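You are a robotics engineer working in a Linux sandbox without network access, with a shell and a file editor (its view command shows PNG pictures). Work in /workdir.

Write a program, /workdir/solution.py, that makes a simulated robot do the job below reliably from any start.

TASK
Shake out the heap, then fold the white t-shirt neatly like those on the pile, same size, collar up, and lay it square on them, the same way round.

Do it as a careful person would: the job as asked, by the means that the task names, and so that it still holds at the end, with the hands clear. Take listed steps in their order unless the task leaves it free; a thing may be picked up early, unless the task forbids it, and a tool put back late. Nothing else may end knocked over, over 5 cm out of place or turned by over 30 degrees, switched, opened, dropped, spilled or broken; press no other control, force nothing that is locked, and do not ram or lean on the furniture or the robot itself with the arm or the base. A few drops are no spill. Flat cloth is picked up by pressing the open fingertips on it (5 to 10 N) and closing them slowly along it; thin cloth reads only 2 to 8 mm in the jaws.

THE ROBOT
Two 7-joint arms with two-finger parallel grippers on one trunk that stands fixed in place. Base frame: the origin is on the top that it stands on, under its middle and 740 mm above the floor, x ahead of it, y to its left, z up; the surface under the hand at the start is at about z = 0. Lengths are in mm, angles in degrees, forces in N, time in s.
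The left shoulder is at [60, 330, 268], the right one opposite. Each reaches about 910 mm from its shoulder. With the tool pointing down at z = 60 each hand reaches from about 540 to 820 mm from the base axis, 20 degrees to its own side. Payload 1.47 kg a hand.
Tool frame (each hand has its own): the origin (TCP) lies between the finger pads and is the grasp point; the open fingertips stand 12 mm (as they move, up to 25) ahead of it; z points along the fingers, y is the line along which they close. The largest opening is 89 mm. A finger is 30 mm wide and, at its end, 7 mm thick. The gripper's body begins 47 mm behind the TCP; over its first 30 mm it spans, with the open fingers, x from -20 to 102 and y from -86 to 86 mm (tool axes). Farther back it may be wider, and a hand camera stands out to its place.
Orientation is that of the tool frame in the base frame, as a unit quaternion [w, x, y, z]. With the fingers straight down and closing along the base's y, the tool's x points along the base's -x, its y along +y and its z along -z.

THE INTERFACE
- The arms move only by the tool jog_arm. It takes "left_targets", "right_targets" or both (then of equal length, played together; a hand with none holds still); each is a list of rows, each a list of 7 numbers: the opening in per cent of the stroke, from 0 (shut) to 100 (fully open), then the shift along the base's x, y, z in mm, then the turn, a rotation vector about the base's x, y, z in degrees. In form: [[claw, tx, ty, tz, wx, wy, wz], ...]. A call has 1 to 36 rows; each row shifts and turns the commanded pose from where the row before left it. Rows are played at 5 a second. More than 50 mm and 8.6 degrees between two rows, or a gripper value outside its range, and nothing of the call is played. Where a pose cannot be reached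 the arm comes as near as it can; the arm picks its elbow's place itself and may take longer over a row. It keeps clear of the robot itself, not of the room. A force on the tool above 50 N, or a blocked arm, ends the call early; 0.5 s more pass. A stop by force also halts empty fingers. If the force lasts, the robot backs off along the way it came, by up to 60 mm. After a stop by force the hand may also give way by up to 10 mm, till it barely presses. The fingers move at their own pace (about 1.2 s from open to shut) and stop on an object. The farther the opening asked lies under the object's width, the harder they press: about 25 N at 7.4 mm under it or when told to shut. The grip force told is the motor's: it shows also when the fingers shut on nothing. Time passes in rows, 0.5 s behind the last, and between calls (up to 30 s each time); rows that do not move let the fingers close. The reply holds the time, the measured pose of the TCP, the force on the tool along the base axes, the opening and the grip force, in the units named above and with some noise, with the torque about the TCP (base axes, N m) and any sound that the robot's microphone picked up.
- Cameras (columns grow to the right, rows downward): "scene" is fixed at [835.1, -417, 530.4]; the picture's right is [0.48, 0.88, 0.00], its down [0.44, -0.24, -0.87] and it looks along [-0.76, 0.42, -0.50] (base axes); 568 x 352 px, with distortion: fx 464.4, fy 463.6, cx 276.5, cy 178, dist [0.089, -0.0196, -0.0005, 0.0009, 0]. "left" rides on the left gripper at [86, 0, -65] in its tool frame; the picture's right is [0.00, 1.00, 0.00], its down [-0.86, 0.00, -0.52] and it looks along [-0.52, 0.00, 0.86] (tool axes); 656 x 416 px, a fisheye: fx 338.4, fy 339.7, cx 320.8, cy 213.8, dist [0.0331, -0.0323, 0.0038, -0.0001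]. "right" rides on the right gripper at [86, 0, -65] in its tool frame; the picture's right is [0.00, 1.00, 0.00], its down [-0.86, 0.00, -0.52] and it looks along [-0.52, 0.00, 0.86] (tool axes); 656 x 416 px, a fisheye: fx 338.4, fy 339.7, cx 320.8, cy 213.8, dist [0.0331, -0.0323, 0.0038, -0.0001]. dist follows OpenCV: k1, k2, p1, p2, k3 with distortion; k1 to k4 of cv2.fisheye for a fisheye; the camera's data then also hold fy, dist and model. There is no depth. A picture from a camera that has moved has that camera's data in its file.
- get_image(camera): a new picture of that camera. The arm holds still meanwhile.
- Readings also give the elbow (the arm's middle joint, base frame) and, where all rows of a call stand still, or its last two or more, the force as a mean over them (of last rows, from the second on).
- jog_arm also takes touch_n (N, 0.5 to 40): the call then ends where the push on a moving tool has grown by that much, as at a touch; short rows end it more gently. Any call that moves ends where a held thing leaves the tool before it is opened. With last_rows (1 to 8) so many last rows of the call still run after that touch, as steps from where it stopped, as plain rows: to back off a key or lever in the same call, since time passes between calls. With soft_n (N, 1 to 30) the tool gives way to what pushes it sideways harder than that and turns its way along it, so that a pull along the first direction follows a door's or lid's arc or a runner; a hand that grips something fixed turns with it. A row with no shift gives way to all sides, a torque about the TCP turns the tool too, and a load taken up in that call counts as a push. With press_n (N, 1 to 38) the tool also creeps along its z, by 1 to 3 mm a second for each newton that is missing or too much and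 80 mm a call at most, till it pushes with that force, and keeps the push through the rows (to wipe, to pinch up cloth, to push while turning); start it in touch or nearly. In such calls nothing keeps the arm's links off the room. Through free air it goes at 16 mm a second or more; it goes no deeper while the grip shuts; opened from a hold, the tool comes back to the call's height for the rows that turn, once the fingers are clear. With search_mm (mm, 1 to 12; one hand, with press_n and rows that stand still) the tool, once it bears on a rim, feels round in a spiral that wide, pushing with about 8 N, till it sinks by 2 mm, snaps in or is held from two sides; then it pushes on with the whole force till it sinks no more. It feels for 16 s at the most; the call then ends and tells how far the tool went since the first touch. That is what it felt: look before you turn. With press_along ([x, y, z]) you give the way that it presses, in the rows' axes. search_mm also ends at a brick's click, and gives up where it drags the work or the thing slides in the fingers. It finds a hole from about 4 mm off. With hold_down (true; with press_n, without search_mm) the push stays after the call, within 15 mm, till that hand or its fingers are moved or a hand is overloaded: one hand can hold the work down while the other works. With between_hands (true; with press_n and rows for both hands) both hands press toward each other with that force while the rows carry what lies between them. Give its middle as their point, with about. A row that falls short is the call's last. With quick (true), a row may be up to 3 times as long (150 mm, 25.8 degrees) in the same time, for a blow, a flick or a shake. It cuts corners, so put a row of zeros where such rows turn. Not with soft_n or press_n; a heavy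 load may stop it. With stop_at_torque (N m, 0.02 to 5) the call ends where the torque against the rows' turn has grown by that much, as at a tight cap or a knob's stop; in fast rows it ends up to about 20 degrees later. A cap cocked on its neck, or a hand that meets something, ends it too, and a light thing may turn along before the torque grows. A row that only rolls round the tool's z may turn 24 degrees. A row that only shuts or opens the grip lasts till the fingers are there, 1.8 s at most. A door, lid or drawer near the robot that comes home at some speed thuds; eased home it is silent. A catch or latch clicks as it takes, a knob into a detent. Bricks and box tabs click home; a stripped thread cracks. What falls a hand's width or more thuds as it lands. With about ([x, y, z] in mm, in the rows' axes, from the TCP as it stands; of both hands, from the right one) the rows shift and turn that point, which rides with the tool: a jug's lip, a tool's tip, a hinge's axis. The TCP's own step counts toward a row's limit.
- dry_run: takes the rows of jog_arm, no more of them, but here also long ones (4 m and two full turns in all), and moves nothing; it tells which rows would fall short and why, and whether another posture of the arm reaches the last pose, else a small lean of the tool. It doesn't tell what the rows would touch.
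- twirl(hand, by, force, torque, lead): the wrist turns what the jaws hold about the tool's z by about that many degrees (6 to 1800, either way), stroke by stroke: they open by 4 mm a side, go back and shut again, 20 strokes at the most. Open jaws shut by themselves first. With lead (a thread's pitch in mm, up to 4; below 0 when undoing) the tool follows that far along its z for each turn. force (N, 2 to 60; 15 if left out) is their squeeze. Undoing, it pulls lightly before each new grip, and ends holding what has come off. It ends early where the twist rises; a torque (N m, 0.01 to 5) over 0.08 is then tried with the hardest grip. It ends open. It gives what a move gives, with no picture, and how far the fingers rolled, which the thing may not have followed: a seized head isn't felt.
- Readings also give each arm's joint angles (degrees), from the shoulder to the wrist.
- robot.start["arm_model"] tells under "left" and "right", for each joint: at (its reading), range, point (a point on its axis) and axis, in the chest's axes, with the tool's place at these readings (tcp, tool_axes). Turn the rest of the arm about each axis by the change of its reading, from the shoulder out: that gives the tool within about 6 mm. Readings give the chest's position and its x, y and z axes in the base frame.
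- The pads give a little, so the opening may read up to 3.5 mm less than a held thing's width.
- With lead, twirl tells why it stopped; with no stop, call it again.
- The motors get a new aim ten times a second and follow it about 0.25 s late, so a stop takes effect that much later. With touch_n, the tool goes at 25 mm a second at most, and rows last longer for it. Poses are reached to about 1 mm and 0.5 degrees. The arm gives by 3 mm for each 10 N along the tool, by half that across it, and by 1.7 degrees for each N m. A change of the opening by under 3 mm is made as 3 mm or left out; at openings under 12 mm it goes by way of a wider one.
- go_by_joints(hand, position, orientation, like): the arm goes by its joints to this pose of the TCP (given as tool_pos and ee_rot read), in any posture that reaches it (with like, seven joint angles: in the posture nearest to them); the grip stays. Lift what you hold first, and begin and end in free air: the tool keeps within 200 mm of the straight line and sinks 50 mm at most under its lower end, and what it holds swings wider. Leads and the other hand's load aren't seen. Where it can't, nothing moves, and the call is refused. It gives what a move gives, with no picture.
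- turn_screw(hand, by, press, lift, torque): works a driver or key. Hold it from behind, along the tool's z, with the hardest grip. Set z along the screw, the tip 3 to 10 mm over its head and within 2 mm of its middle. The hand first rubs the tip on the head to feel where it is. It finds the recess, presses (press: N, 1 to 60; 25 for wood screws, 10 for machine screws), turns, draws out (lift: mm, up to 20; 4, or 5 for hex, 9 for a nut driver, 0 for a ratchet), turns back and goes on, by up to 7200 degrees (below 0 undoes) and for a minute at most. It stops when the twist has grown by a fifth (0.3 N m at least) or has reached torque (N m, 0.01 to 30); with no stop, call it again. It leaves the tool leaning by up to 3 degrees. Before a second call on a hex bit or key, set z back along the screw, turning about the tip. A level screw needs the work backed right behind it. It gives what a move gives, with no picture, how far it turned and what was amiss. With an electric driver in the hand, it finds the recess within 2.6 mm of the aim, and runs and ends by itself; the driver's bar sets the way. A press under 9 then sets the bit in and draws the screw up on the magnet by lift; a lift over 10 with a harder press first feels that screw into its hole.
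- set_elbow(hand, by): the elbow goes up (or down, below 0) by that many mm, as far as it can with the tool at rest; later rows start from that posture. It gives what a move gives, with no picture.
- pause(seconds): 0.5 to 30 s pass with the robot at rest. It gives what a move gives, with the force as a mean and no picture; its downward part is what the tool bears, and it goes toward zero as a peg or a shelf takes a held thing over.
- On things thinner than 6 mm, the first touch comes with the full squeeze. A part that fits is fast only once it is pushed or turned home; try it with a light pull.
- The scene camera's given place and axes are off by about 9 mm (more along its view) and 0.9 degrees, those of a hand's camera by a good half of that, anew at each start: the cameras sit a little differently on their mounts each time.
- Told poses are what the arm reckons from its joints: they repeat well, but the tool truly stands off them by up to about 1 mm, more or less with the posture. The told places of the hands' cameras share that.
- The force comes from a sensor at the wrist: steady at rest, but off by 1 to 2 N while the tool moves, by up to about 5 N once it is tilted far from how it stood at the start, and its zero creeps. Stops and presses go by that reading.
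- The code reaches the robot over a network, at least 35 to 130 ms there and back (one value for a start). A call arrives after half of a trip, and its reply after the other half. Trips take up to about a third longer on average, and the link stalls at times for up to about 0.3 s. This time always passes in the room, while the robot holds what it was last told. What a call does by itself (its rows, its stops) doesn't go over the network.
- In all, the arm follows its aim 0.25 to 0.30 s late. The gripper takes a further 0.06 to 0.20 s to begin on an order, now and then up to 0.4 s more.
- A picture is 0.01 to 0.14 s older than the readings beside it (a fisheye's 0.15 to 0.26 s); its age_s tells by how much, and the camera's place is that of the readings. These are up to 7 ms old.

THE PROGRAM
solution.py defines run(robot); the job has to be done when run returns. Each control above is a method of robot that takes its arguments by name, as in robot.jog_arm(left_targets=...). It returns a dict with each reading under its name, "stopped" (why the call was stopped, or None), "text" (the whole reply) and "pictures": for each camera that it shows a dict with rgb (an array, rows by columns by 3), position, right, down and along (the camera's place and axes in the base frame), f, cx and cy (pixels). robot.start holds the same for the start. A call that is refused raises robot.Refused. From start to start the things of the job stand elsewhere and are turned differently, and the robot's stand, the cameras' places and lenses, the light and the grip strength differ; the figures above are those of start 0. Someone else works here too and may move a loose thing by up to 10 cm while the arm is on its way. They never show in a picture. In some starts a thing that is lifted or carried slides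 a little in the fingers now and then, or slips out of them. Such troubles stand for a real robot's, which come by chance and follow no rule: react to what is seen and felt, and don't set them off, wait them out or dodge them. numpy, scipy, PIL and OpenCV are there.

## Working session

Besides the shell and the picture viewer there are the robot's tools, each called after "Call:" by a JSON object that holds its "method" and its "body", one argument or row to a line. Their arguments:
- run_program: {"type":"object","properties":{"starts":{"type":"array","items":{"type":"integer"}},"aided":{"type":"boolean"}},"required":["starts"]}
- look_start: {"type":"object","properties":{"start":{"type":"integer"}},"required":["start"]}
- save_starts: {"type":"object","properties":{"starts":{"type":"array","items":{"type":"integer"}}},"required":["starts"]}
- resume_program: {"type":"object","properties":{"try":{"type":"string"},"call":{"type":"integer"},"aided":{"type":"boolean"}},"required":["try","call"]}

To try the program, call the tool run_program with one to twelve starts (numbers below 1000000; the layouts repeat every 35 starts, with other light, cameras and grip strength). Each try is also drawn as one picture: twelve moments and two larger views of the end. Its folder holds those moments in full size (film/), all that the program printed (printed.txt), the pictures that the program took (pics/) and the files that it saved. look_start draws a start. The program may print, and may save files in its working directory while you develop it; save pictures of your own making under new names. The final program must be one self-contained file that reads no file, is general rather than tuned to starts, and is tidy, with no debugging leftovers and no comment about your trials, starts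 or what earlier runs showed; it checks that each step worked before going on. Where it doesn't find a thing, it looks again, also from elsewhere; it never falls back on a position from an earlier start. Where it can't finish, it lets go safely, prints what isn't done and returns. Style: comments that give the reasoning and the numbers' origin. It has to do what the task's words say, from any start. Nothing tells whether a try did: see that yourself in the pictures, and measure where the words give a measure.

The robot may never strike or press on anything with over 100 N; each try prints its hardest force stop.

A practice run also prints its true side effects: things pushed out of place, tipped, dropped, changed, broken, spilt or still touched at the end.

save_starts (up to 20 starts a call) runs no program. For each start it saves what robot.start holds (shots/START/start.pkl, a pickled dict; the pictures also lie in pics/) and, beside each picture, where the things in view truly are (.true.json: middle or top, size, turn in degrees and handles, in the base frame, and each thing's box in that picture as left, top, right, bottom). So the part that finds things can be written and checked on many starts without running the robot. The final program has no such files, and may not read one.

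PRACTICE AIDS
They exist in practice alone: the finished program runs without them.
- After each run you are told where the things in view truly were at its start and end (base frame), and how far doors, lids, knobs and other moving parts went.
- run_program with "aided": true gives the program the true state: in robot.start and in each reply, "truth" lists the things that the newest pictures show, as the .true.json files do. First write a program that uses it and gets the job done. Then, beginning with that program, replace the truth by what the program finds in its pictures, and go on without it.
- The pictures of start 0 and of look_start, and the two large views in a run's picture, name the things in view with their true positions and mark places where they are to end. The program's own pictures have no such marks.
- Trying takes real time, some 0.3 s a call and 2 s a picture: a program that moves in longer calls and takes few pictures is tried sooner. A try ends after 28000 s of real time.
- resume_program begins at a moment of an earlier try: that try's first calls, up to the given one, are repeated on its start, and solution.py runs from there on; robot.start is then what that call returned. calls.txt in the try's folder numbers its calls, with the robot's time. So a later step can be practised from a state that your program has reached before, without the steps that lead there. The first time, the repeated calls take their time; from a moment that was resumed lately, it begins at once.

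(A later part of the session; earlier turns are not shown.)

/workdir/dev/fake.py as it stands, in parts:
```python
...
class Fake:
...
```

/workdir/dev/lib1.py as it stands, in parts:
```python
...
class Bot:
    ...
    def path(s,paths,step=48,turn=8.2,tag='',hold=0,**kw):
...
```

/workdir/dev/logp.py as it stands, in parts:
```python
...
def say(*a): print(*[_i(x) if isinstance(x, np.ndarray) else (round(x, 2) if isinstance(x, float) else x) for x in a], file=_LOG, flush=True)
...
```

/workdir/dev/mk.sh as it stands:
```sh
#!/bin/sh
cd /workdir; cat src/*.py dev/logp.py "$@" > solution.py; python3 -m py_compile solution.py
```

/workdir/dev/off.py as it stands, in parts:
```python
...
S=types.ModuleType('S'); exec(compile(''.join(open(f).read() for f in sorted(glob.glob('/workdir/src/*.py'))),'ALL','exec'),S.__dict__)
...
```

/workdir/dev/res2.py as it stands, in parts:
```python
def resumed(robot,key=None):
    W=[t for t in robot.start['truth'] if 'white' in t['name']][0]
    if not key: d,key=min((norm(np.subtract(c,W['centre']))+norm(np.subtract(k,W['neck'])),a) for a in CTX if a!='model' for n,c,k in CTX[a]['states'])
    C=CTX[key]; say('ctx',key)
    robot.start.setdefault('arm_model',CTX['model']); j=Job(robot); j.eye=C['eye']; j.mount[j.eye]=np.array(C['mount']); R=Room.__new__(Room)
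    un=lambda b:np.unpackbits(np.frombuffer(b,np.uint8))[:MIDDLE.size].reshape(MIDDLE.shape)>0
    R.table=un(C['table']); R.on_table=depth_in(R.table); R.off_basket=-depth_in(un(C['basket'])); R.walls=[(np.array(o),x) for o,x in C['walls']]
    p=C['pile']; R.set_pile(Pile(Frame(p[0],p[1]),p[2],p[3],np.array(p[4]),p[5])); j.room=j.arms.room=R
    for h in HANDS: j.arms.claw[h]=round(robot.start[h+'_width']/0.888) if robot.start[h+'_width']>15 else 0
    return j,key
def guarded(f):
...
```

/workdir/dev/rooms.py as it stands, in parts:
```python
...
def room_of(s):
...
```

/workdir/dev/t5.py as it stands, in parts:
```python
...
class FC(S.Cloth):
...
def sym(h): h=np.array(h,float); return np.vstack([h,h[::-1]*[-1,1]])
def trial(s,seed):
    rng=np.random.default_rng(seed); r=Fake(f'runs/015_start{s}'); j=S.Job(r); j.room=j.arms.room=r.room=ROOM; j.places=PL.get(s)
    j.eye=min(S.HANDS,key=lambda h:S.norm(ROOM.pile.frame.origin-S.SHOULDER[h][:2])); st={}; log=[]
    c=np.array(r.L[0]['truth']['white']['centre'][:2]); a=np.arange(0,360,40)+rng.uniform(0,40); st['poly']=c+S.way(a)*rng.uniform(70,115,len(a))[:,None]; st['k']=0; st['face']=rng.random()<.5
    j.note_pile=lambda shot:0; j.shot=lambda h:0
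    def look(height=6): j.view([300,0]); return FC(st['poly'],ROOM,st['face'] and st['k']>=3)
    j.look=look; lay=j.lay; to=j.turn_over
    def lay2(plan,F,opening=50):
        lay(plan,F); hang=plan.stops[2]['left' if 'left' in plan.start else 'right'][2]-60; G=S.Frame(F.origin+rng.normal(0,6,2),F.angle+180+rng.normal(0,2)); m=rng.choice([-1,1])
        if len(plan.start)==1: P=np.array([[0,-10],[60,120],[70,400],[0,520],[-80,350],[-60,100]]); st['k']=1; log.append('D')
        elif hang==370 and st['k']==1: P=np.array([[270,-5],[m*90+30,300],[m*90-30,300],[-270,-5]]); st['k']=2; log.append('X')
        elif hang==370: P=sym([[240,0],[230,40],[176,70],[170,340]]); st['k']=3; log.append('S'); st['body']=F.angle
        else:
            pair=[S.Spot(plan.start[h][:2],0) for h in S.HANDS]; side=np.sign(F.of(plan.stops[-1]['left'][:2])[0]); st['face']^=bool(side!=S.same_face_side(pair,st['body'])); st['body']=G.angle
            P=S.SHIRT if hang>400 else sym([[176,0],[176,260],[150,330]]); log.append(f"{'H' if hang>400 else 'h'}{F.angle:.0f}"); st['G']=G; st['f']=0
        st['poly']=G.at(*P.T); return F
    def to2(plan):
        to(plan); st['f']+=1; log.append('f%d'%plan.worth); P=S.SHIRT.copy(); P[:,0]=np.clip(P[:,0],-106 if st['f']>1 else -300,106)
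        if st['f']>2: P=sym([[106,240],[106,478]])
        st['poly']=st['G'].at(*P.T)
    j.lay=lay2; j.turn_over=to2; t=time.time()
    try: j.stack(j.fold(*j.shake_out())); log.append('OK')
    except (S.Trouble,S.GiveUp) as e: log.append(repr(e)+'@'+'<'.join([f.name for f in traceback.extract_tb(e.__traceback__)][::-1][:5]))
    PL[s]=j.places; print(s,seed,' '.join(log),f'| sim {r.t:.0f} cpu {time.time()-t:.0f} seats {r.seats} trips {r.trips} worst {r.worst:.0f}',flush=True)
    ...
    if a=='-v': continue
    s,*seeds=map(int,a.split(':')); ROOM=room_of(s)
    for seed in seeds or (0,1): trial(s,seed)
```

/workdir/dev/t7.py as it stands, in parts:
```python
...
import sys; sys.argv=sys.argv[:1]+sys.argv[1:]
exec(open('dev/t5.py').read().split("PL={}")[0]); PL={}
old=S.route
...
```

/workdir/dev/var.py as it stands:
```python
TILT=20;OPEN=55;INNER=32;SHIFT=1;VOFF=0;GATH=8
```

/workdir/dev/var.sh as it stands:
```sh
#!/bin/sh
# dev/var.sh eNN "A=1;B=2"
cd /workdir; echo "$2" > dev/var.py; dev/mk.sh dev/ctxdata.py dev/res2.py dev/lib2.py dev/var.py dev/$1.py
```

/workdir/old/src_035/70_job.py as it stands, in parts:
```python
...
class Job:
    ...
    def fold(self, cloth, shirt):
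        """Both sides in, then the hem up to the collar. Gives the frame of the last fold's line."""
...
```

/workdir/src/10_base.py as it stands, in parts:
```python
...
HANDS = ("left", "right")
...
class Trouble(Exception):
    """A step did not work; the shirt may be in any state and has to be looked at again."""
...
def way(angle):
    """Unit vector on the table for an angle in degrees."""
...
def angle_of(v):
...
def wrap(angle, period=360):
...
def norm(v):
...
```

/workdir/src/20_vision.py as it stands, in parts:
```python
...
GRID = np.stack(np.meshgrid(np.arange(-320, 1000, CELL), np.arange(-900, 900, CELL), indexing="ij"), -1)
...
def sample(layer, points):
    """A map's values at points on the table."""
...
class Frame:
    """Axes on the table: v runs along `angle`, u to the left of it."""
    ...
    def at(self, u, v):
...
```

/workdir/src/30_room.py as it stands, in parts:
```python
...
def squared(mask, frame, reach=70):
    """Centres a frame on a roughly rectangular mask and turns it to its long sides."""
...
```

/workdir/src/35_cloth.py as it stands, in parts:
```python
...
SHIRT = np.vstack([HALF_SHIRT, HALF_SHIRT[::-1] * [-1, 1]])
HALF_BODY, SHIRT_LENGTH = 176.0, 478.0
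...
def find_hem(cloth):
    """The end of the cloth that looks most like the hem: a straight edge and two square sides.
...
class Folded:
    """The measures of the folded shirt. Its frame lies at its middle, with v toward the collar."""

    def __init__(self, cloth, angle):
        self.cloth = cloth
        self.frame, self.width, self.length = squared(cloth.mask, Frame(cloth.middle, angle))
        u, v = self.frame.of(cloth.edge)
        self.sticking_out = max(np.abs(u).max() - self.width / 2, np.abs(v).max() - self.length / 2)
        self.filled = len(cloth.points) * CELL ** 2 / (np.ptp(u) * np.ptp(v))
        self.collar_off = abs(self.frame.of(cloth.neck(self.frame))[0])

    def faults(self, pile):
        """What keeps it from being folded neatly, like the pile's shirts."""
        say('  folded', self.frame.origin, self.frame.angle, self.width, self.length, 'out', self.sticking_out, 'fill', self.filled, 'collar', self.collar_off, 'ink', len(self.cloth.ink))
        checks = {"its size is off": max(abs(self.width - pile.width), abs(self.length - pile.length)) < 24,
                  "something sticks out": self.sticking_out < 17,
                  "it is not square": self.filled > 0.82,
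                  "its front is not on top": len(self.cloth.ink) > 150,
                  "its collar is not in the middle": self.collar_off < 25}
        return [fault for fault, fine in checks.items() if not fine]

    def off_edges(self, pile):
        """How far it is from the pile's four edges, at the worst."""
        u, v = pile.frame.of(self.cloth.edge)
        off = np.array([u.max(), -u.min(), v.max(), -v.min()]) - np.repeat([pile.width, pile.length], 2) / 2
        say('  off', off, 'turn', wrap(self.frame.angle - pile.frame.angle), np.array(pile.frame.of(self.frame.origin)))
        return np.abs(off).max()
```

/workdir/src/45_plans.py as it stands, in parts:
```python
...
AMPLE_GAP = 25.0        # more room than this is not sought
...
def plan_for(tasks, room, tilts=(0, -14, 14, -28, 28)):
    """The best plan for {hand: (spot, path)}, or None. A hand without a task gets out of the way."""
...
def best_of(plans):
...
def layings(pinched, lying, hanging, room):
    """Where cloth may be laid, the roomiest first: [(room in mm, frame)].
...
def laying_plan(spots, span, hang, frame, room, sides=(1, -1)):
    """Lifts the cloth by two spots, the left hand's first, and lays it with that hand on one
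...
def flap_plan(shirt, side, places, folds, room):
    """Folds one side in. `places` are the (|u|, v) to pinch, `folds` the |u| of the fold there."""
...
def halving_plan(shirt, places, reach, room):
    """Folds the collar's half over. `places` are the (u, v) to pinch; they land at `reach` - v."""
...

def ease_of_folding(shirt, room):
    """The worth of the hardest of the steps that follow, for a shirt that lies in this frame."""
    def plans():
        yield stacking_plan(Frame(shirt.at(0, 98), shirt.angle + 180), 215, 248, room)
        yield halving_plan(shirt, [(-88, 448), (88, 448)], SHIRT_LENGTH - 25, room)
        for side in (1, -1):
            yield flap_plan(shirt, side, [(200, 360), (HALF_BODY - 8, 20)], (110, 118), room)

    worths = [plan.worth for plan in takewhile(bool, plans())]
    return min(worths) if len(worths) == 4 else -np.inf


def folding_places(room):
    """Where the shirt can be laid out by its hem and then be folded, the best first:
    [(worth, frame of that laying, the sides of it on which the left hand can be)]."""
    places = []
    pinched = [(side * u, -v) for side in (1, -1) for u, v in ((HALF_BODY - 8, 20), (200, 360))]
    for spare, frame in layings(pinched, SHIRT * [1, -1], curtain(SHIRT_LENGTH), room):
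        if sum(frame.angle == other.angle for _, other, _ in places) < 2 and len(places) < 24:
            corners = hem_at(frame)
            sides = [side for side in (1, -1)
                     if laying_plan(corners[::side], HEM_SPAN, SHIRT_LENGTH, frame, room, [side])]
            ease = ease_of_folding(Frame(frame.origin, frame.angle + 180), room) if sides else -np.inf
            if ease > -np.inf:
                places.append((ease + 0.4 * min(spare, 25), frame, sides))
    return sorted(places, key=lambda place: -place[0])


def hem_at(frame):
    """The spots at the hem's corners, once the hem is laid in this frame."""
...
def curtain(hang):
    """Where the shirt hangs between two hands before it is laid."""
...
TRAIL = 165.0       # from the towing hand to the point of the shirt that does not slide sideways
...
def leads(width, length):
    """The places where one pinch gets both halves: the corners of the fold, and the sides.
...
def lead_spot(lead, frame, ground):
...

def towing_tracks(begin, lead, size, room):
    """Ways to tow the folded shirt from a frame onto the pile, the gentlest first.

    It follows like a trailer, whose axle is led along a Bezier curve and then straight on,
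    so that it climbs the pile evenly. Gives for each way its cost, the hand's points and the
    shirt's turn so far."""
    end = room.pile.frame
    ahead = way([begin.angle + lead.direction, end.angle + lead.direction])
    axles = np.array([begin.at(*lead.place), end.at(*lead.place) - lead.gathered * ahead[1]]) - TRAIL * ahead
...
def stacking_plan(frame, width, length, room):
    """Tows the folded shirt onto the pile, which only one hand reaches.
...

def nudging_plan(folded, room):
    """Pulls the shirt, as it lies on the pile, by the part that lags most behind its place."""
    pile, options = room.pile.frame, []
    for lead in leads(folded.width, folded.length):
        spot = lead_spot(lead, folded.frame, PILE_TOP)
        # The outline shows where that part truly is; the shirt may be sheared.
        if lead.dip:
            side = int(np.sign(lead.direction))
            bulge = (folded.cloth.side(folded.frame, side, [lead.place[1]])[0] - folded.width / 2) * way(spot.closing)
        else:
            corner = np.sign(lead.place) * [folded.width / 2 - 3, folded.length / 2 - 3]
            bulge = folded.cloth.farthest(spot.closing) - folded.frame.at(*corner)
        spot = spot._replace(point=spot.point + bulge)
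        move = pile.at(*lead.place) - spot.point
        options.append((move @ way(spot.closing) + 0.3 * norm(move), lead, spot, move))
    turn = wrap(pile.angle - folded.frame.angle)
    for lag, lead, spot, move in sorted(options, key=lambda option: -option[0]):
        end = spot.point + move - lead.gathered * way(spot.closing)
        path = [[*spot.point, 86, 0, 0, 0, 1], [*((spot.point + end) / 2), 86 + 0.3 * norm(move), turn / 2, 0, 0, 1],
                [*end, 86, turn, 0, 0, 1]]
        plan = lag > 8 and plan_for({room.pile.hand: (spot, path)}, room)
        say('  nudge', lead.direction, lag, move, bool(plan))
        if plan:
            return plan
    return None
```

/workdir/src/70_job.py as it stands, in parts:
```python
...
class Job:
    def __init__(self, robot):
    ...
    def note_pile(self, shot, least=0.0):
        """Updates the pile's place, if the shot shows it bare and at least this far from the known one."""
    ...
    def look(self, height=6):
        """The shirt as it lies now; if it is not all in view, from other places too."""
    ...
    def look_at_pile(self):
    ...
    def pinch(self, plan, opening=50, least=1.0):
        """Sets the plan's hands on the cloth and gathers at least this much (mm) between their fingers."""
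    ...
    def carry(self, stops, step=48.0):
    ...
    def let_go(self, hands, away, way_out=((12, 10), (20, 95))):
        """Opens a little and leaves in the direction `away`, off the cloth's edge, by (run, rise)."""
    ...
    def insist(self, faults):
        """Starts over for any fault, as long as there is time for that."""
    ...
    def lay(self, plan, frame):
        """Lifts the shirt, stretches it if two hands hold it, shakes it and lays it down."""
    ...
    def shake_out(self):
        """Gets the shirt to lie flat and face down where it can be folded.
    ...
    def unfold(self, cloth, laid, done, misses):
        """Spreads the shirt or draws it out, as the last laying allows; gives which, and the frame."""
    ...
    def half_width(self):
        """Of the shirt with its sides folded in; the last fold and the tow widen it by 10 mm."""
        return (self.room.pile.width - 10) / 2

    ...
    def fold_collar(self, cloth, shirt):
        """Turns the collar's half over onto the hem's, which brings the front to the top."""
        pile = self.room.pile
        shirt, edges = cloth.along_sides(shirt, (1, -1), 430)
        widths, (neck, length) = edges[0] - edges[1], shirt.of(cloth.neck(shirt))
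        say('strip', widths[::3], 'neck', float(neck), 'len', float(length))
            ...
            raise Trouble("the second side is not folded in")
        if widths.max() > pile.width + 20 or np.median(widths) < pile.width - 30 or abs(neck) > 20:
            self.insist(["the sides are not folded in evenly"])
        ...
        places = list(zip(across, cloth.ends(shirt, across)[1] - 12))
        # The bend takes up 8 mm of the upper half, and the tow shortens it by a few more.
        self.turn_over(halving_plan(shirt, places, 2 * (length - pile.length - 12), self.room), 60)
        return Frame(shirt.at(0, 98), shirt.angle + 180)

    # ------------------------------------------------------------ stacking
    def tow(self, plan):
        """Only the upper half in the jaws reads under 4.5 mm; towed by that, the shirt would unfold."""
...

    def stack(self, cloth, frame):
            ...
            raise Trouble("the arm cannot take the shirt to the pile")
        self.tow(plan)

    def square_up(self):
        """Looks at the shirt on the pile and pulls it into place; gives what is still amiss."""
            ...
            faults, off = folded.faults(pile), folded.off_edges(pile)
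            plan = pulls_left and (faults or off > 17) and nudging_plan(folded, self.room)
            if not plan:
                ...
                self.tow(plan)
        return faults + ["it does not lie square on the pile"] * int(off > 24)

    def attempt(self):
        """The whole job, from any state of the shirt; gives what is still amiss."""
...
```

View /workdir/out/a.png

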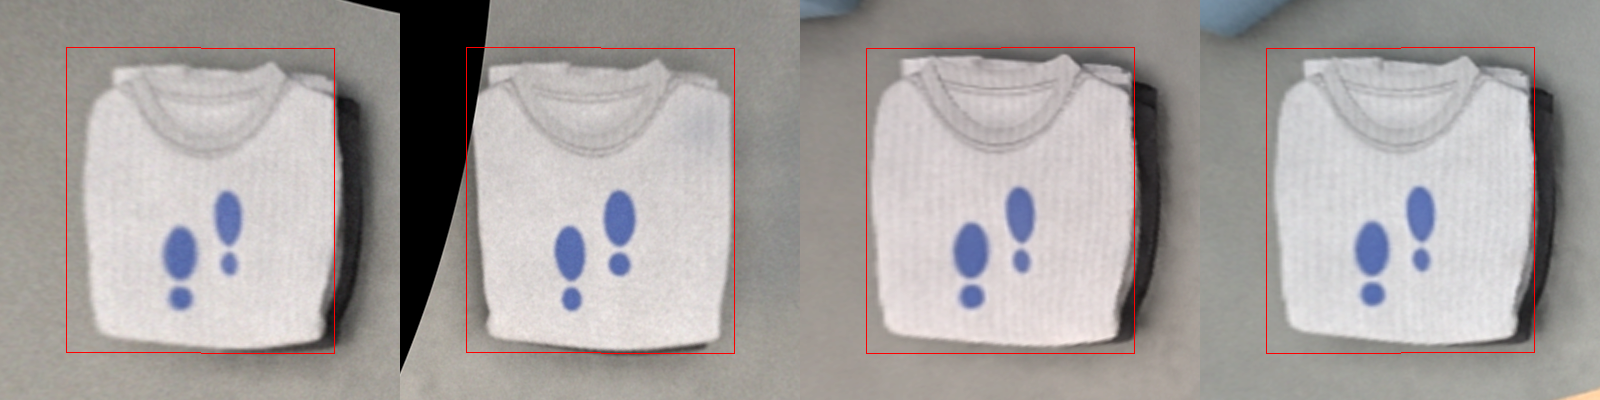

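```bash
cd /workdir && export OMP_NUM_THREADS=1 OPENBLAS_NUM_THREADS=1
cat > dev/feas.py <<'E'
import sys,time; sys.path.insert(0,'dev')
from rooms import *
W=lambda p:round(p.worth) if p else 'X'
for s in map(int,sys.argv[1:]):
    R=room_of(s); pin=[(side*u,-v) for side in (1,-1) for u,v in ((168,20),(200,360))]; seen={}
    print('==',s,R.pile.frame.origin.round(),round(R.pile.frame.angle))
    for sc,F in S.layings(pin,S.SHIRT*[1,-1],S.curtain(478),R):
        a=int(F.angle); seen[a]=seen.get(a,0)+1
        if seen[a]>1: continue
        c=S.hem_at(F); sh=S.Frame(F.origin,F.angle+180)
        print(a,F.origin.astype(int).tolist(),'spare',round(sc),'lay',[W(S.laying_plan(c[::k],320,478,F,R,[k])) for k in (1,-1)],'flaps',[W(S.flap_plan(sh,k,[(200,360),(168,20)],(107,116),R)) for k in (1,-1)],
          'half',W(S.halving_plan(sh,[(-84,448),(84,448)],468,R)),'tow',W(S.stacking_plan(S.Frame(sh.at(0,108),F.angle),205,244,R)))
E
python3 dev/feas.py 22 > out/p1.txt & python3 dev/feas.py 15 > out/p2.txt; wait; cat out/p1.txt out/p2.txt
```

```text
== 22 [ 340. -319.] 183
80 [368, 460] spare 31 lay ['X', 'X'] flaps [23, -9] half -5 tow X
90 [336, 508] spare 24 lay ['X', 'X'] flaps [23, 5] half -15 tow X
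270 [336, -196] spare 18 lay ['X', 3] flaps [1, -1] half X tow -74
70 [384, 412] spare 13 lay ['X', 'X'] flaps [23, 'X'] half -1 tow X
0 [464, 300] spare 11 lay ['X', 'X'] flaps ['X', 'X'] half X tow X
350 [464, 252] spare 9 lay ['X', 'X'] flaps ['X', 'X'] half X tow X
280 [384, -180] spare 6 lay ['X', 'X'] flaps [-6, 22] half X tow X
60 [416, 316] spare 3 lay ['X', 'X'] flaps [23, -10] half 10 tow X
40 [464, 220] spare 0 lay ['X', 'X'] flaps [7, -4] half X tow X
10 [544, 60] spare 0 lay [1, 'X'] flaps ['X', 11] half -4 tow X
340 [464, 172] spare -3 lay ['X', 'X'] flaps ['X', 'X'] half X tow X
260 [304, -196] spare -3 lay ['X', 'X'] flaps [3, 'X'] half X tow -54
290 [368, -180] spare -4 lay ['X', 'X'] flaps ['X', 20] half X tow -110
50 [448, 236] spare -4 lay ['X', 'X'] flaps [1, 2] half -3 tow X
30 [480, 156] spare -8 lay ['X', 'X'] flaps ['X', -4] half X tow X
110 [240, 252] spare -8 lay ['X', 'X'] flaps [18, 4] half X tow X
100 [304, 524] spare -9 lay ['X', 'X'] flaps [12, 3] half -30 tow X
20 [464, 76] spare -12 lay ['X', 'X'] flaps ['X', 7] half X tow X
240 [192, 12] spare -12 lay ['X', 'X'] flaps [-16, 23] half X tow 26
300 [432, -132] spare -13 lay ['X', 'X'] flaps ['X', 21] half -17 tow X
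330 [464, 92] spare -13 lay ['X', 'X'] flaps [-7, -10] half X tow 5
250 [256, -4] spare -15 lay ['X', 'X'] flaps [-2, 20] half X tow 24
120 [176, 220] spare -19 lay ['X', 'X'] flaps [20, 'X'] half X tow X
310 [464, -84] spare -22 lay ['X', 'X'] flaps [-24, 19] half -20 tow X
== 15 [ 395. -380.] 189
280 [400, -196] spare 44 lay ['X', 12] flaps [12, 21] half 11 tow X
70 [416, 380] spare 42 lay ['X', 'X'] flaps [23, 5] half 4 tow X
80 [400, 428] spare 37 lay ['X', 'X'] flaps [23, 18] half -5 tow X
0 [592, -4] spare 34 lay [13, 'X'] flaps [23, 23] half 5 tow X
270 [368, -196] spare 33 lay ['X', -4] flaps [12, 22] half 8 tow -44
290 [432, -180] spare 25 lay ['X', -12] flaps [19, 17] half 8 tow X
60 [448, 316] spare 25 lay ['X', 'X'] flaps [18, 9] half 10 tow X
110 [256, 220] spare 24 lay ['X', -11] flaps [18, 5] half 6 tow X
90 [384, 460] spare 24 lay ['X', 'X'] flaps [22, 13] half -4 tow X
350 [576, -52] spare 23 lay [11, 'X'] flaps [8, 22] half 11 tow X
10 [576, 44] spare 22 lay [12, 'X'] flaps [22, 17] half 5 tow X
30 [496, 140] spare 21 lay ['X', 'X'] flaps [24, 8] half X tow X
260 [320, -196] spare 21 lay ['X', 'X'] flaps [5, 20] half 12 tow -14
120 [224, 252] spare 16 lay ['X', 'X'] flaps [22, 17] half 12 tow X
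250 [272, -180] spare 15 lay ['X', 'X'] flaps [6, 8] half 12 tow 0
100 [320, 220] spare 15 lay ['X', -1] flaps [22, 12] half -10 tow X
330 [528, -68] spare 13 lay ['X', 'X'] flaps [19, 23] half -20 tow X
50 [480, 236] spare 12 lay ['X', 'X'] flaps [16, 13] half 12 tow X
40 [496, 156] spare 10 lay ['X', 'X'] flaps [6, 19] half -18 tow X
340 [560, -68] spare 9 lay ['X', 'X'] flaps ['X', 23] half X tow X
300 [464, -164] spare 9 lay ['X', 'X'] flaps [4, 22] half 9 tow X
20 [560, 76] spare 5 lay ['X', 'X'] flaps [7, 23] half -25 tow X
320 [512, -116] spare 3 lay ['X', 'X'] flaps [-1, 23] half 1 tow X
240 [224, -180] spare 3 lay ['X', 'X'] flaps [-12, 'X'] half 11 tow -3
310 [480, -84] spare 2 lay ['X', 'X'] flaps [3, 18] half -23 tow X
180 [112, -4] spare 2 lay ['X', 8] flaps [16, 9] half -3 tow 5
230 [176, -4] spare -1 lay ['X', 'X'] flaps [-8, 23] half X tow 28
130 [176, 220] spare -5 lay ['X', 'X'] flaps [22, -2] half 6 tow X
190 [96, -36] spare -8 lay ['X', -7] flaps [13, 16] half X tow 10
160 [96, 76] spare -15 lay ['X', 'X'] flaps [13, -32] half X tow X
200 [96, -68] spare -15 lay ['X', 'X'] flaps [8, 12] half X tow -3
170 [96, 44] spare -15 lay ['X', -12] flaps [10, 1] half X tow 6
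210 [112, 28] spare -23 lay ['X', 'X'] flaps [-14, 23] half -3 tow 26
220 [128, -36] spare -25 lay ['X', 'X'] flaps [5, 24] half X tow 23
150 [112, 76] spare -25 lay ['X', 'X'] flaps [18, 'X'] half X tow -19
```

```bash
cd /workdir && export OMP_NUM_THREADS=1 OPENBLAS_NUM_THREADS=1; python3 - <<'E'
def sub(f,a,b,cnt=1):
    s=open(f).read(); assert s.count(a)>=1,(f,a); open(f,'w').write(s.replace(a,b) if cnt==0 else s.replace(a,b,cnt))
def cut(f,a,b,new):
    s=open(f).read(); i=s.index(a); j=s.index(b,i) if b else len(s); open(f,'w').write(s[:i]+new+s[j:])
f='src/45_plans.py'
cut(f,"def ease_of_folding(","def folding_places(",'''def ease_of_folding(shirt, room):
    """The worth of the hardest of the steps that follow, for a shirt that lies in this frame."""
    def plans():
        yield halving_plan(shirt, [(-84, 448), (84, 448)], 468, room)
        for side in (1, -1):
            yield flap_plan(shirt, side, [(200, 360), (HALF_BODY - 8, 20)], (107, 116), room)

    worths = [plan.worth for plan in takewhile(bool, plans())]
    if len(worths) < 3:
        return -np.inf
    tow = stacking_plan(Frame(shirt.at(0, 108), shirt.angle + 180), (205, 244), room)
    # Where that tow is bad, a second one is needed, which is half as bad as no room for an arm.
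    return min(worths) + 0.7 * (np.clip(tow.worth if tow else -np.inf, -5, 20) - 20)


''')
cut(f,"def towing_tracks(","def nudging_plan(",'''def towing_track(axle, angles, lead, size, room):
    """The shirt follows the hand like a trailer. For its axle's points and the directions of
    the pull, gives the cost, the hand's points and the turn so far; or None without room."""
    points = axle + TRAIL * way(angles)
    steps = np.diff(points, axis=0)
    askew = np.abs(wrap(angle_of(steps) - angles[1:]))
    if askew.max() > 72:        # pulled more sideways than that, the cloth folds over
        return None
    u, v = (np.array(list(product((-0.5, 0, 0.5), repeat=2))) * size - lead.place).T[..., None]
    turned = angles[:, None] - lead.direction
    swept = points[:, None] + u * way(turned + 90) + v * way(turned)
    tall = sample(room.off_tall, swept).min(1)
    spare = min(tall.min(), sample(room.on_table, swept).min() + 60, AMPLE_GAP)
    if spare < min(0, tall[0] - 5, tall[-1] - 5):
        return None
    # Turning shears the cloth, and against the pile's side it would push the pile.
    rubbing = 1 + 8 * (sample(room.off_pile, swept[1:]).min(1) < 0)
    run = np.append(0, np.cumsum(norm(steps)))
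    even = np.linspace(0, run[-1], 3 + int(run[-1] / 45))
    return (norm(steps) @ (rubbing * (askew / 45) ** 2) / 50 + 0.4 * (AMPLE_GAP - spare),
            np.column_stack([np.interp(even, run, k) for k in points.T]), np.interp(even, run, angles) - angles[0])


def tracks_to_pile(frame, size, room):
    """[(cost, lead, points, turns)] of tows from a frame onto the pile, the gentlest first. The
    axle is led along a Bezier curve and then straight on, so the shirt climbs the pile evenly."""
    t = np.linspace(0, 1, 41)[:, None]
    found = []
    for lead in leads(*size):
        ahead = way([frame.angle + lead.direction, room.pile.frame.angle + lead.direction])
        begin, end = np.array([frame.at(*lead.place), room.pile.frame.at(*lead.place)]) - TRAIL * ahead
        end -= lead.gathered * ahead[1]
        if (end - begin) @ ahead[1] < 100:
            continue
        for first, last, straight in product((15, 40, 80, 140, 240), (15, 40, 80, 160), (280, 220, 160, 100)):
            entry = end - straight * ahead[1]
            knots = np.array([begin, begin + first * ahead[0], entry - last * ahead[1], entry])
            curve = np.hstack([(1 - t) ** 3, 3 * t * (1 - t) ** 2, 3 * t * t * (1 - t), t ** 3]) @ knots
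            tangents = np.hstack([(1 - t) ** 2, 2 * t * (1 - t), t * t]) @ np.diff(knots, axis=0)
            track = towing_track(np.vstack([curve, np.linspace(entry, end, 9)[1:]]),
                                 np.unwrap(angle_of(np.vstack([tangents, [ahead[1]] * 8])), period=360), lead, size, room)
            if track:
                found.append((track[0] + (280 - straight) / 60, lead, *track[1:]))
    return sorted(found, key=lambda track: track[0])


def towing_plan(hand, frame, track, heights, room):
    cost, lead, points, turns = track
    spot = lead_spot(lead, frame, 0)
    path = [[*point, height, turn, *(-lead.dip * way(spot.closing + turn)), 0]
            for point, height, turn in zip(points, heights, turns)]
    plan = plan_for({hand: (spot, path[1:])}, room, (0, -14, 14))
    return plan and plan._replace(worth=plan.worth + 10 - cost)


def stacking_plan(frame, size, room):
    """Tows the folded shirt onto the pile, which only one hand reaches.

    Lifted clear by one hand it would crumple. Towed, it stays taut and slopes up to the hand,
    so it slides over the pile's edge if the hand is high there."""
    def plans():
        for track in tracks_to_pile(frame, size, room)[:8]:
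            run = np.append(0, np.cumsum(norm(np.diff(track[2], axis=0))))
            heights = np.minimum.reduce([
                50 + 1.2 * run, np.interp(run[-1] - run, [0, 25, 70, 140], [86, 110, 145, 170]),
                np.interp(sample(room.off_pile, track[2]), [0, 55, 135, 215], [170, 160, 110, 62])])
            yield towing_plan(room.pile.hand, frame, track, heights, room)

    return best_of(islice(filter(None, plans()), 2))


def staging_plan(frame, size, room):
    """A low tow in an arc, by a corner, to where stacking_plan does best: (plan, frame) or None."""
    options = []
    corners = [lead for lead in leads(*size) if not lead.dip]
    for lead, turn, radius, straight in product(corners, range(-150, 151, 30), (75, 170), (70, 200)):
        angles = frame.angle + lead.direction + np.append(np.linspace(0, turn, 13), [turn] * 3)
        steps = np.append([np.radians(abs(turn) + 1) * radius / 12] * 12, [straight / 3] * 3)
        axle = np.cumsum([frame.at(*lead.place) - TRAIL * way(angles[0]),
                          *(steps[:, None] * way((angles[1:] + angles[:-1]) / 2))], 0)
        track = towing_track(axle, angles, lead, size, room)
        if track:
            end = Frame(track[1][-1] - (norm(lead.place) - lead.gathered) * way(angles[-1]), frame.angle + turn)
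            if sample(room.free, end.at(*(np.array(list(product((-0.5, 0.5), repeat=2))) * size).T)).min() > 10:
                onward = tracks_to_pile(end, size, room)
                options += [(track[0] + 2 * cost, (track[0], lead, *track[1:]), end) for cost, *_ in onward[:1]]

    def plans():
        for _, track, end in sorted(options, key=lambda option: option[0]):
            heights = [65] * (len(track[2]) - 1) + [42]
            plan = best_of(towing_plan(hand, frame, track, heights, room) for hand in HANDS)
            onward = plan and stacking_plan(end, size, room)
            if onward:
                yield plan._replace(worth=onward.worth + 0.5 * (plan.worth - 35)), end

    return max(islice(plans(), 4), key=lambda option: option[0].worth, default=None)


''')
f='src/70_job.py'
sub(f,'''        """Of the shirt with its sides folded in; the last fold and the tow widen it by 10 mm."""
        return (self.room.pile.width - 10) / 2''','''        """Of the shirt with its sides folded in; the last fold and the tow widen it a little."""
        return (self.room.pile.width - 2) / 2''')
sub(f,"        # The bend takes up 8 mm of the upper half, and the tow shortens it by a few more.\n","        # The bend takes up 8 mm of the upper half, the tow shortens it by 12, and 6 are to spare.\n")
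sub(f,"2 * (length - pile.length - 12)","2 * (length - pile.length - 26)")
sub(f,"Frame(shirt.at(0, 98), shirt.angle + 180)\n","Frame(shirt.at(0, 108), shirt.angle + 180)\n")
sub(f,"widths.max() > pile.width + 20 or np.median(widths) < pile.width - 30","widths.max() > pile.width + 26 or np.median(widths) < pile.width - 22")
cut(f,"    def tow(self, plan):","    def square_up(",'''    def tow(self, plan, frame):
        """Tows the folded shirt to a frame. A pinch that reads under 4.5 mm has only the upper
        half, and the shirt would unfold."""
        hand, = self.pinch(plan, 70, 4.5)
        self.carry(plan.stops, 45)
        # On its way out the inner finger strokes the pinch's pleat flat.
        self.let_go([hand], angle_of(plan.stops[-1][hand][:2] - frame.origin), ((8, 4), (45, 6), (50, 90)))

    def stack(self, cloth, frame):
        """Tows the shirt onto the pile; first to a better place, if it lies too askew for that."""
        for may_stage in (True, True, False):
            folded = Folded(cloth, frame.angle)
            self.insist(folded.faults(self.room.pile, 8))
            self.note_pile(self.look_at_pile())
            task = folded.frame, (folded.width, folded.length), self.room
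            plan = stacking_plan(*task)
            staging = may_stage and (not plan or plan.worth < 0) and staging_plan(*task)
            say('stack', plan and float(plan.worth), 'staging', staging and (float(staging[0].worth), staging[1].origin.round().tolist(), staging[1].angle))
            if not staging or plan and plan.worth > staging[0].worth - 10:
                break
            self.tow(*staging)
            cloth, frame = self.look(16), staging[1]
        if not plan:
            raise Trouble("the arm cannot take the shirt to the pile")
        self.tow(plan, self.room.pile.frame)

''')
sub(f,"                self.tow(plan)\n","                self.tow(plan, pile.frame)\n")
sub(f,"(faults or off > 17)","(faults or off > 15)")
sub(f,"int(off > 24)","int(off > 22)")
f='src/35_cloth.py'
cut(f,"    def __init__(self, cloth, angle):","        u, v = self.frame.of",'''    def __init__(self, cloth, angle):
        self.cloth = cloth
        # The print lies toward the fold.
        if len(cloth.ink) > 150 and abs(wrap(angle_of(cloth.middle - cloth.ink.mean(0)) - angle)) > 100:
            say('INK?')
        self.frame, self.width, self.length = squared(cloth.mask, Frame(cloth.middle, angle))
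''')
sub(f,'''    def faults(self, pile):
        """What keeps it from being folded neatly, like the pile's shirts."""''','''    def faults(self, pile, slack=0):
        """What keeps it from being folded neatly, like the pile's shirts.

        Those bulge some 15 mm beyond the size that their edges give, so the sizes that are
        within 25 mm of both lie mostly above that."""''')
sub(f,'max(abs(self.width - pile.width), abs(self.length - pile.length)) < 24','max(abs(self.width - pile.width - 6), abs(self.length - pile.length - 8)) < 17 + slack')
sub(f,"np.repeat([pile.width, pile.length], 2) / 2\n","np.repeat([pile.width, pile.length], 2) / 2 - 6\n")
E
python3 - <<'E'
s=open('/workdir/src/35_cloth.py').read(); i=s.index("        # The print lies toward the fold.\n"); j=s.index("        self.frame, self.width, self.length = squared"); open('/workdir/src/35_cloth.py','w').write(s[:i]+s[j:])
E
cat > dev/t8.py <<'E'
# folding places per layout
import sys,time; sys.path.insert(0,'dev')
from fake import *
from rooms import room_of
for s in map(int,sys.argv[1:]):
    R=room_of(s); t=time.time(); P=S.folding_places(R); T=S.GRID[R.table & (abs(S.GRID[...,1])<30)]; o=f'{s} {R.pile.frame.origin.round().astype(int).tolist()} {R.pile.frame.angle%360:.0f} fr{T[:,0].max():.0f} cpu{time.time()-t:.0f} n{len(P)}'
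    for w,F,sides in P[:3]:
        sh=S.Frame(F.origin,F.angle+180); task=S.Frame(sh.at(0,108),F.angle),(205,244),R; pl=S.stacking_plan(*task); h=R.pile.hand
        o+=f" | {w:.0f} {F.origin[0]:.0f},{F.origin[1]:.0f},{F.angle:.0f} "+(f"tow{pl.worth:.0f}{'s' if pl.start[h][2]>50 else 'c'}" if pl else 'X')
        if not pl or pl.worth<0:
            t=time.time(); st=S.staging_plan(*task); o+=f' ST{st[0].worth:.0f}>{st[1].origin[0]:.0f},{st[1].origin[1]:.0f},{st[1].angle:.0f}({time.time()-t:.0f}s)' if st else ' STX'
    print(o,flush=True)
E
python3 dev/t8.py 22 15 1 29 6 > out/p1.txt 2>&1 & python3 dev/t8.py 18 12 10 11 34 4 > out/p2.txt 2>&1; wait; cat out/p1.txt out/p2.txt
```

```text
22 [340, -319] 183 fr562 cpu6 n4 | -14 560,-84,350 X ST15>316,294,200(1s) | -18 560,92,10 X ST17>308,239,-110(1s) | -24 560,28,0 X ST24>321,14,-30(1s)
15 [395, -380] 189 fr612 cpu9 n24 | 4 400,-196,280 X ST25>274,202,250(1s) | 1 432,-180,290 X ST25>343,177,230(1s) | 0 368,-196,270 tow-45s ST25>333,89,240(1s)
1 [399, -376] 180 fr610 cpu10 n24 | 4 400,-196,280 tow-53s ST26>374,171,220(1s) | 1 576,-52,350 X ST19>274,233,260(1s) | 0 368,-196,270 tow-35s ST27>406,170,210(1s)
29 [440, -410] 186 fr614 cpu9 n24 | 5 272,220,110 X ST24>414,-16,170(1s) | 4 400,-196,280 tow-21s ST26>274,202,250(1s) | 3 576,-52,350 X ST20>274,233,260(1s)
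6 [330, 403] 312 fr786 cpu6 n6 | -9 560,92,10 tow11c | -9 560,124,20 tow8c | -18 272,-164,240 tow26c
18 [370, -488] 163 fr564 cpu8 n24 | -2 336,-196,270 tow-7s ST24>421,292,210(1s) | -2 384,-228,280 tow-16s ST24>454,191,190(1s) | -2 384,220,80 X ST23>454,-199,170(1s)
12 [425, -370] 181 fr608 cpu12 n23 | 4 400,-164,280 tow-31s ST26>374,203,220(1s) | 4 400,-196,280 tow-47s ST26>374,171,220(1s) | 1 576,60,10 tow-36c ST18>157,130,-80(1s)
10 [403, -409] 205 fr610 cpu11 n24 | 9 272,-180,250 tow16s | 4 400,-196,280 X ST20>216,54,280(1s) | 2 576,60,10 X ST16>157,130,-80(1s)
11 [408, -421] 184 fr614 cpu8 n24 | 5 272,-180,250 tow10s | 4 400,-196,280 tow-22s ST26>274,202,250(1s) | 3 576,-52,350 X ST19>274,233,260(1s)
34 [472, -389] 191 fr658 cpu10 n24 | 10 592,-36,350 tow13s | 5 272,220,110 tow-22c ST24>414,-16,170(1s) | 5 256,220,120 X ST24>448,227,180(1s)
4 [368, -596] 185 fr556 cpu11 n24 | 15 336,-196,270 tow20s | 7 304,-196,270 tow22s | 7 272,-212,260 tow24s
```

```bash
cd /workdir && export OMP_NUM_THREADS=1 OPENBLAS_NUM_THREADS=1; python3 - <<'E'
s=open('dev/t5.py').read()
s=s.replace("r=Fake(f'runs/015_start{s}')","r=Fake((glob.glob(f'runs/015_start{s}')+glob.glob(f'runs/03[67]_start{s}'))[0])")
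s=s.replace("j.note_pile=lambda shot:0","j.note_pile=lambda *a:0; j.square_up=lambda:(j.look_at_pile(),[])[1]")
s=s.replace("st['face'] and st['k']>=3)","st['face'] and st['k']>=3 or st.get('f',0)>2)")
i=s.index("    def to2(plan):"); k=s.index("    j.lay=lay2")
s=s[:i]+'''    def to2(plan,opening):
        to(plan,opening); st['f']+=1; log.append('f%d'%plan.worth); P=S.SHIRT.copy(); P[:,0]=np.clip(P[:,0],-100 if st['f']>1 else -300,100)
        st['poly']=st['G'].at(*P.T)
        if st['f']>2: st['poly']=S.Frame(st['G'].at(0,108),st['G'].angle+180).at(*PK.T)
    PK=sym([[103,-120],[103,112],[55,128],[40,120]]); tw=j.tow
    def tow2(plan,F): tw(plan,F); log.append('T%d'%plan.worth); st['poly']=S.Frame(F.origin+rng.normal(0,8,2),F.angle+rng.normal(0,4)).at(*PK.T)
    j.tow=tow2
'''+s[k:]
s=s.replace("j.stack(j.fold(*j.shake_out()))","j.attempt()").replace("lay(plan,F); hang","lay(plan,F); hang").replace("ROOM=room_of(s)\n","ROOM=room_of(s)\n").replace("st={}; log=[]","st={}; log=[]; ROOM.shunned=[]")
open('dev/t5.py','w').write(s)
s=open('dev/res2.py').read()
s=s.replace("R.table=un(C['table']);","R.shunned=[]; R.table=un(C['table']);"); open('dev/res2.py','w').write(s)
E
cat > dev/e29.py <<'E'
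@guarded
def run(robot):
    global PATIENCE
    PATIENCE=0
    j,key=resumed(robot,'017:11'); shirt=Frame([288,-260],72)
    j.shake_out=lambda: find_hem(j.look())[0]
    print(j.attempt())
E
dev/var.sh e29 "A=1"; python3 dev/t5.py 22:0 6:0 > out/p1.txt 2>&1 & python3 dev/t5.py 15:0 33:0 > out/p2.txt 2>&1; wait; cut -c1-250 out/p1.txt out/p2.txt
```

```text
22 0 D X S H350 h90 H350 f2 f17 f11 T13 T28 OK | sim 286 cpu 24 seats 9 trips 45 worst -3
6 0 D X S H20 H240 H240 Trouble('the arms cannot make a fold where the shirt lies')@turn_over<to2<fold_side<fold_first_side<persist | sim 190 cpu 37 seats 6 trips 29 worst -1
15 0 D X S H280 H350 f0 f22 f8 T21 T29 OK | sim 252 cpu 26 seats 6 trips 41 worst 2
33 0 D X S H240 H240 f12 f22 f14 T26 OK | sim 232 cpu 21 seats 5 trips 39 worst 4
```

Call:
{"method": "resume_program", "body": {
  "try": "017_start11",
  "call": 99,
  "aided": true
}}

```text
start 11: the program ran to its end; ended at 410 s after 106 calls; force stops 0; side effects: none; picture: runs/038_start11/film.png
truly, at the start (base frame, mm): white t-shirt middle [386.0, -70.0, 36.0], its own corners (two of the hem, then the upper outer ends) [[399.0, -139.0, 2.0], [369.0, -94.0, 2.0], [384.0, 38.0, 1.0], [463.0, -97.0, 11.0]], the middle of its top edge [393.0, -32.0, 40.0], 16% lying open; folded grey t-shirt middle [406.0, -427.0, 31.0], turned 95.0 degrees; folded black t-shirt middle [404.0, -422.0, 10.0], turned 92.0 degrees
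truly, at the end (base frame, mm): white t-shirt middle [421.0, -384.0, 50.0], its own corners (two of the hem, then the upper outer ends) [[347.0, -436.0, 46.0], [306.0, -344.0, 52.0], [398.0, -324.0, 48.0], [418.0, -407.0, 47.0]], the middle of its top edge [301.0, -384.0, 43.0], 27% lying open
['its size is off', 'something sticks out', 'its collar is not in the middle', 'it does not lie square on the pile']
```

```bash
cd /workdir; export OMP_NUM_THREADS=1 OPENBLAS_NUM_THREADS=1; r=$(ls -d runs/* | tail -1); grep -v "^[0-9]" $r/log.txt | cut -c1-200; python3 dev/pics.py - right 300
```

```text
ctx 017:11
flap 1 [198,335,169,37] 99.0
  pinch 18.17 ('r', [529, -167, 42, 251, 0, 0]) ('l', [599, 124, 42, 71, 0, 0])
one flap: stray 7.0 neck 10.42 other side [172,163]
flap -1 [199,378,169,25] 93.79
  pinch 23.19 ('r', [147, -74, 42, 249, 0, 0]) ('l', [301, 246, 42, 249, 0, 0])
strip [192,201,200,203,203,204,203,202,200] neck 5.8 len 485.88
  pinch 6.41 ('r', [390, -237, 42, 161, -13, 5]) ('l', [235, -190, 42, 161, 13, -5])
  folded [418,109] 76.61 210.0 215.0 out 6.13 fill 0.92 collar 4.77 ink 250
stack None staging (7.66575053067676, [180.0, 105.0], -73.38757275228038)
  pinch 7.67 ('l', [481, 4, 46, 231, 0, 0])
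  folded [161,118] -73.73 214.0 226.0 out 3.87 fill 0.95 collar 5.25 ink 294
stack 24.78 staging False
  pinch 24.78 ('r', [249, 156, 54, 286, -19, -6])
pile was [409,-424] 185.66
pile now [415,-416] 181.51
  folded [426,-435] 177.73 231.0 198.0 out 41.03 fill 0.8 collar 2.82 ink 351
  off [32,-6,9,-5] turn -3.78 [18,-10]
  nudge -90 25.44 [-17,19] True
  pinch 20.5 ('r', [442, -330, 94, 178, -1, -20])
pile was [415,-416] 181.51
pile now [417,-404] 183.19
  folded [416,-412] 188.03 229.0 214.0 out 23.23 fill 0.84 collar 21.77 ink 374
  off [25,5,20,-9] turn 4.84 [9,2]
  nudge -132.63 15.49 [15,3] True
  pinch 24.25 ('r', [484, -307, 86, 145, 0, 0])
pile was [417,-404] 183.19
pile now [416,-388] 187.46
  folded [429,-400] 187.61 225.0 204.0 out 30.19 fill 0.81 collar 9.18 ink 377
  off [25,-2,4,1] turn 0.15 [14,-11]
  nudge -90 22.74 [-13,15] True
  pinch 20.48 ('r', [427, -301, 94, 188, 3, -20])
pile was [416,-388] 187.46
pile now [415,-412] 188.65
  folded [422,-388] 188.32 214.0 204.0 out 17.27 fill 0.83 collar 28.18 ink 364
  off [-15,28,-8,0] turn -0.33 [-23,-10]
{'white': ([421.0, -384.0, 50.0], None, 92.0), 'black': ([404.0, -422.0, 10.0], 92.0, None), 'grey': ([406.0, -427.0, 31.0], 95.0, None), 'washing basket': ([26.0, -602.0, 45.0], 2.0, None)}
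```

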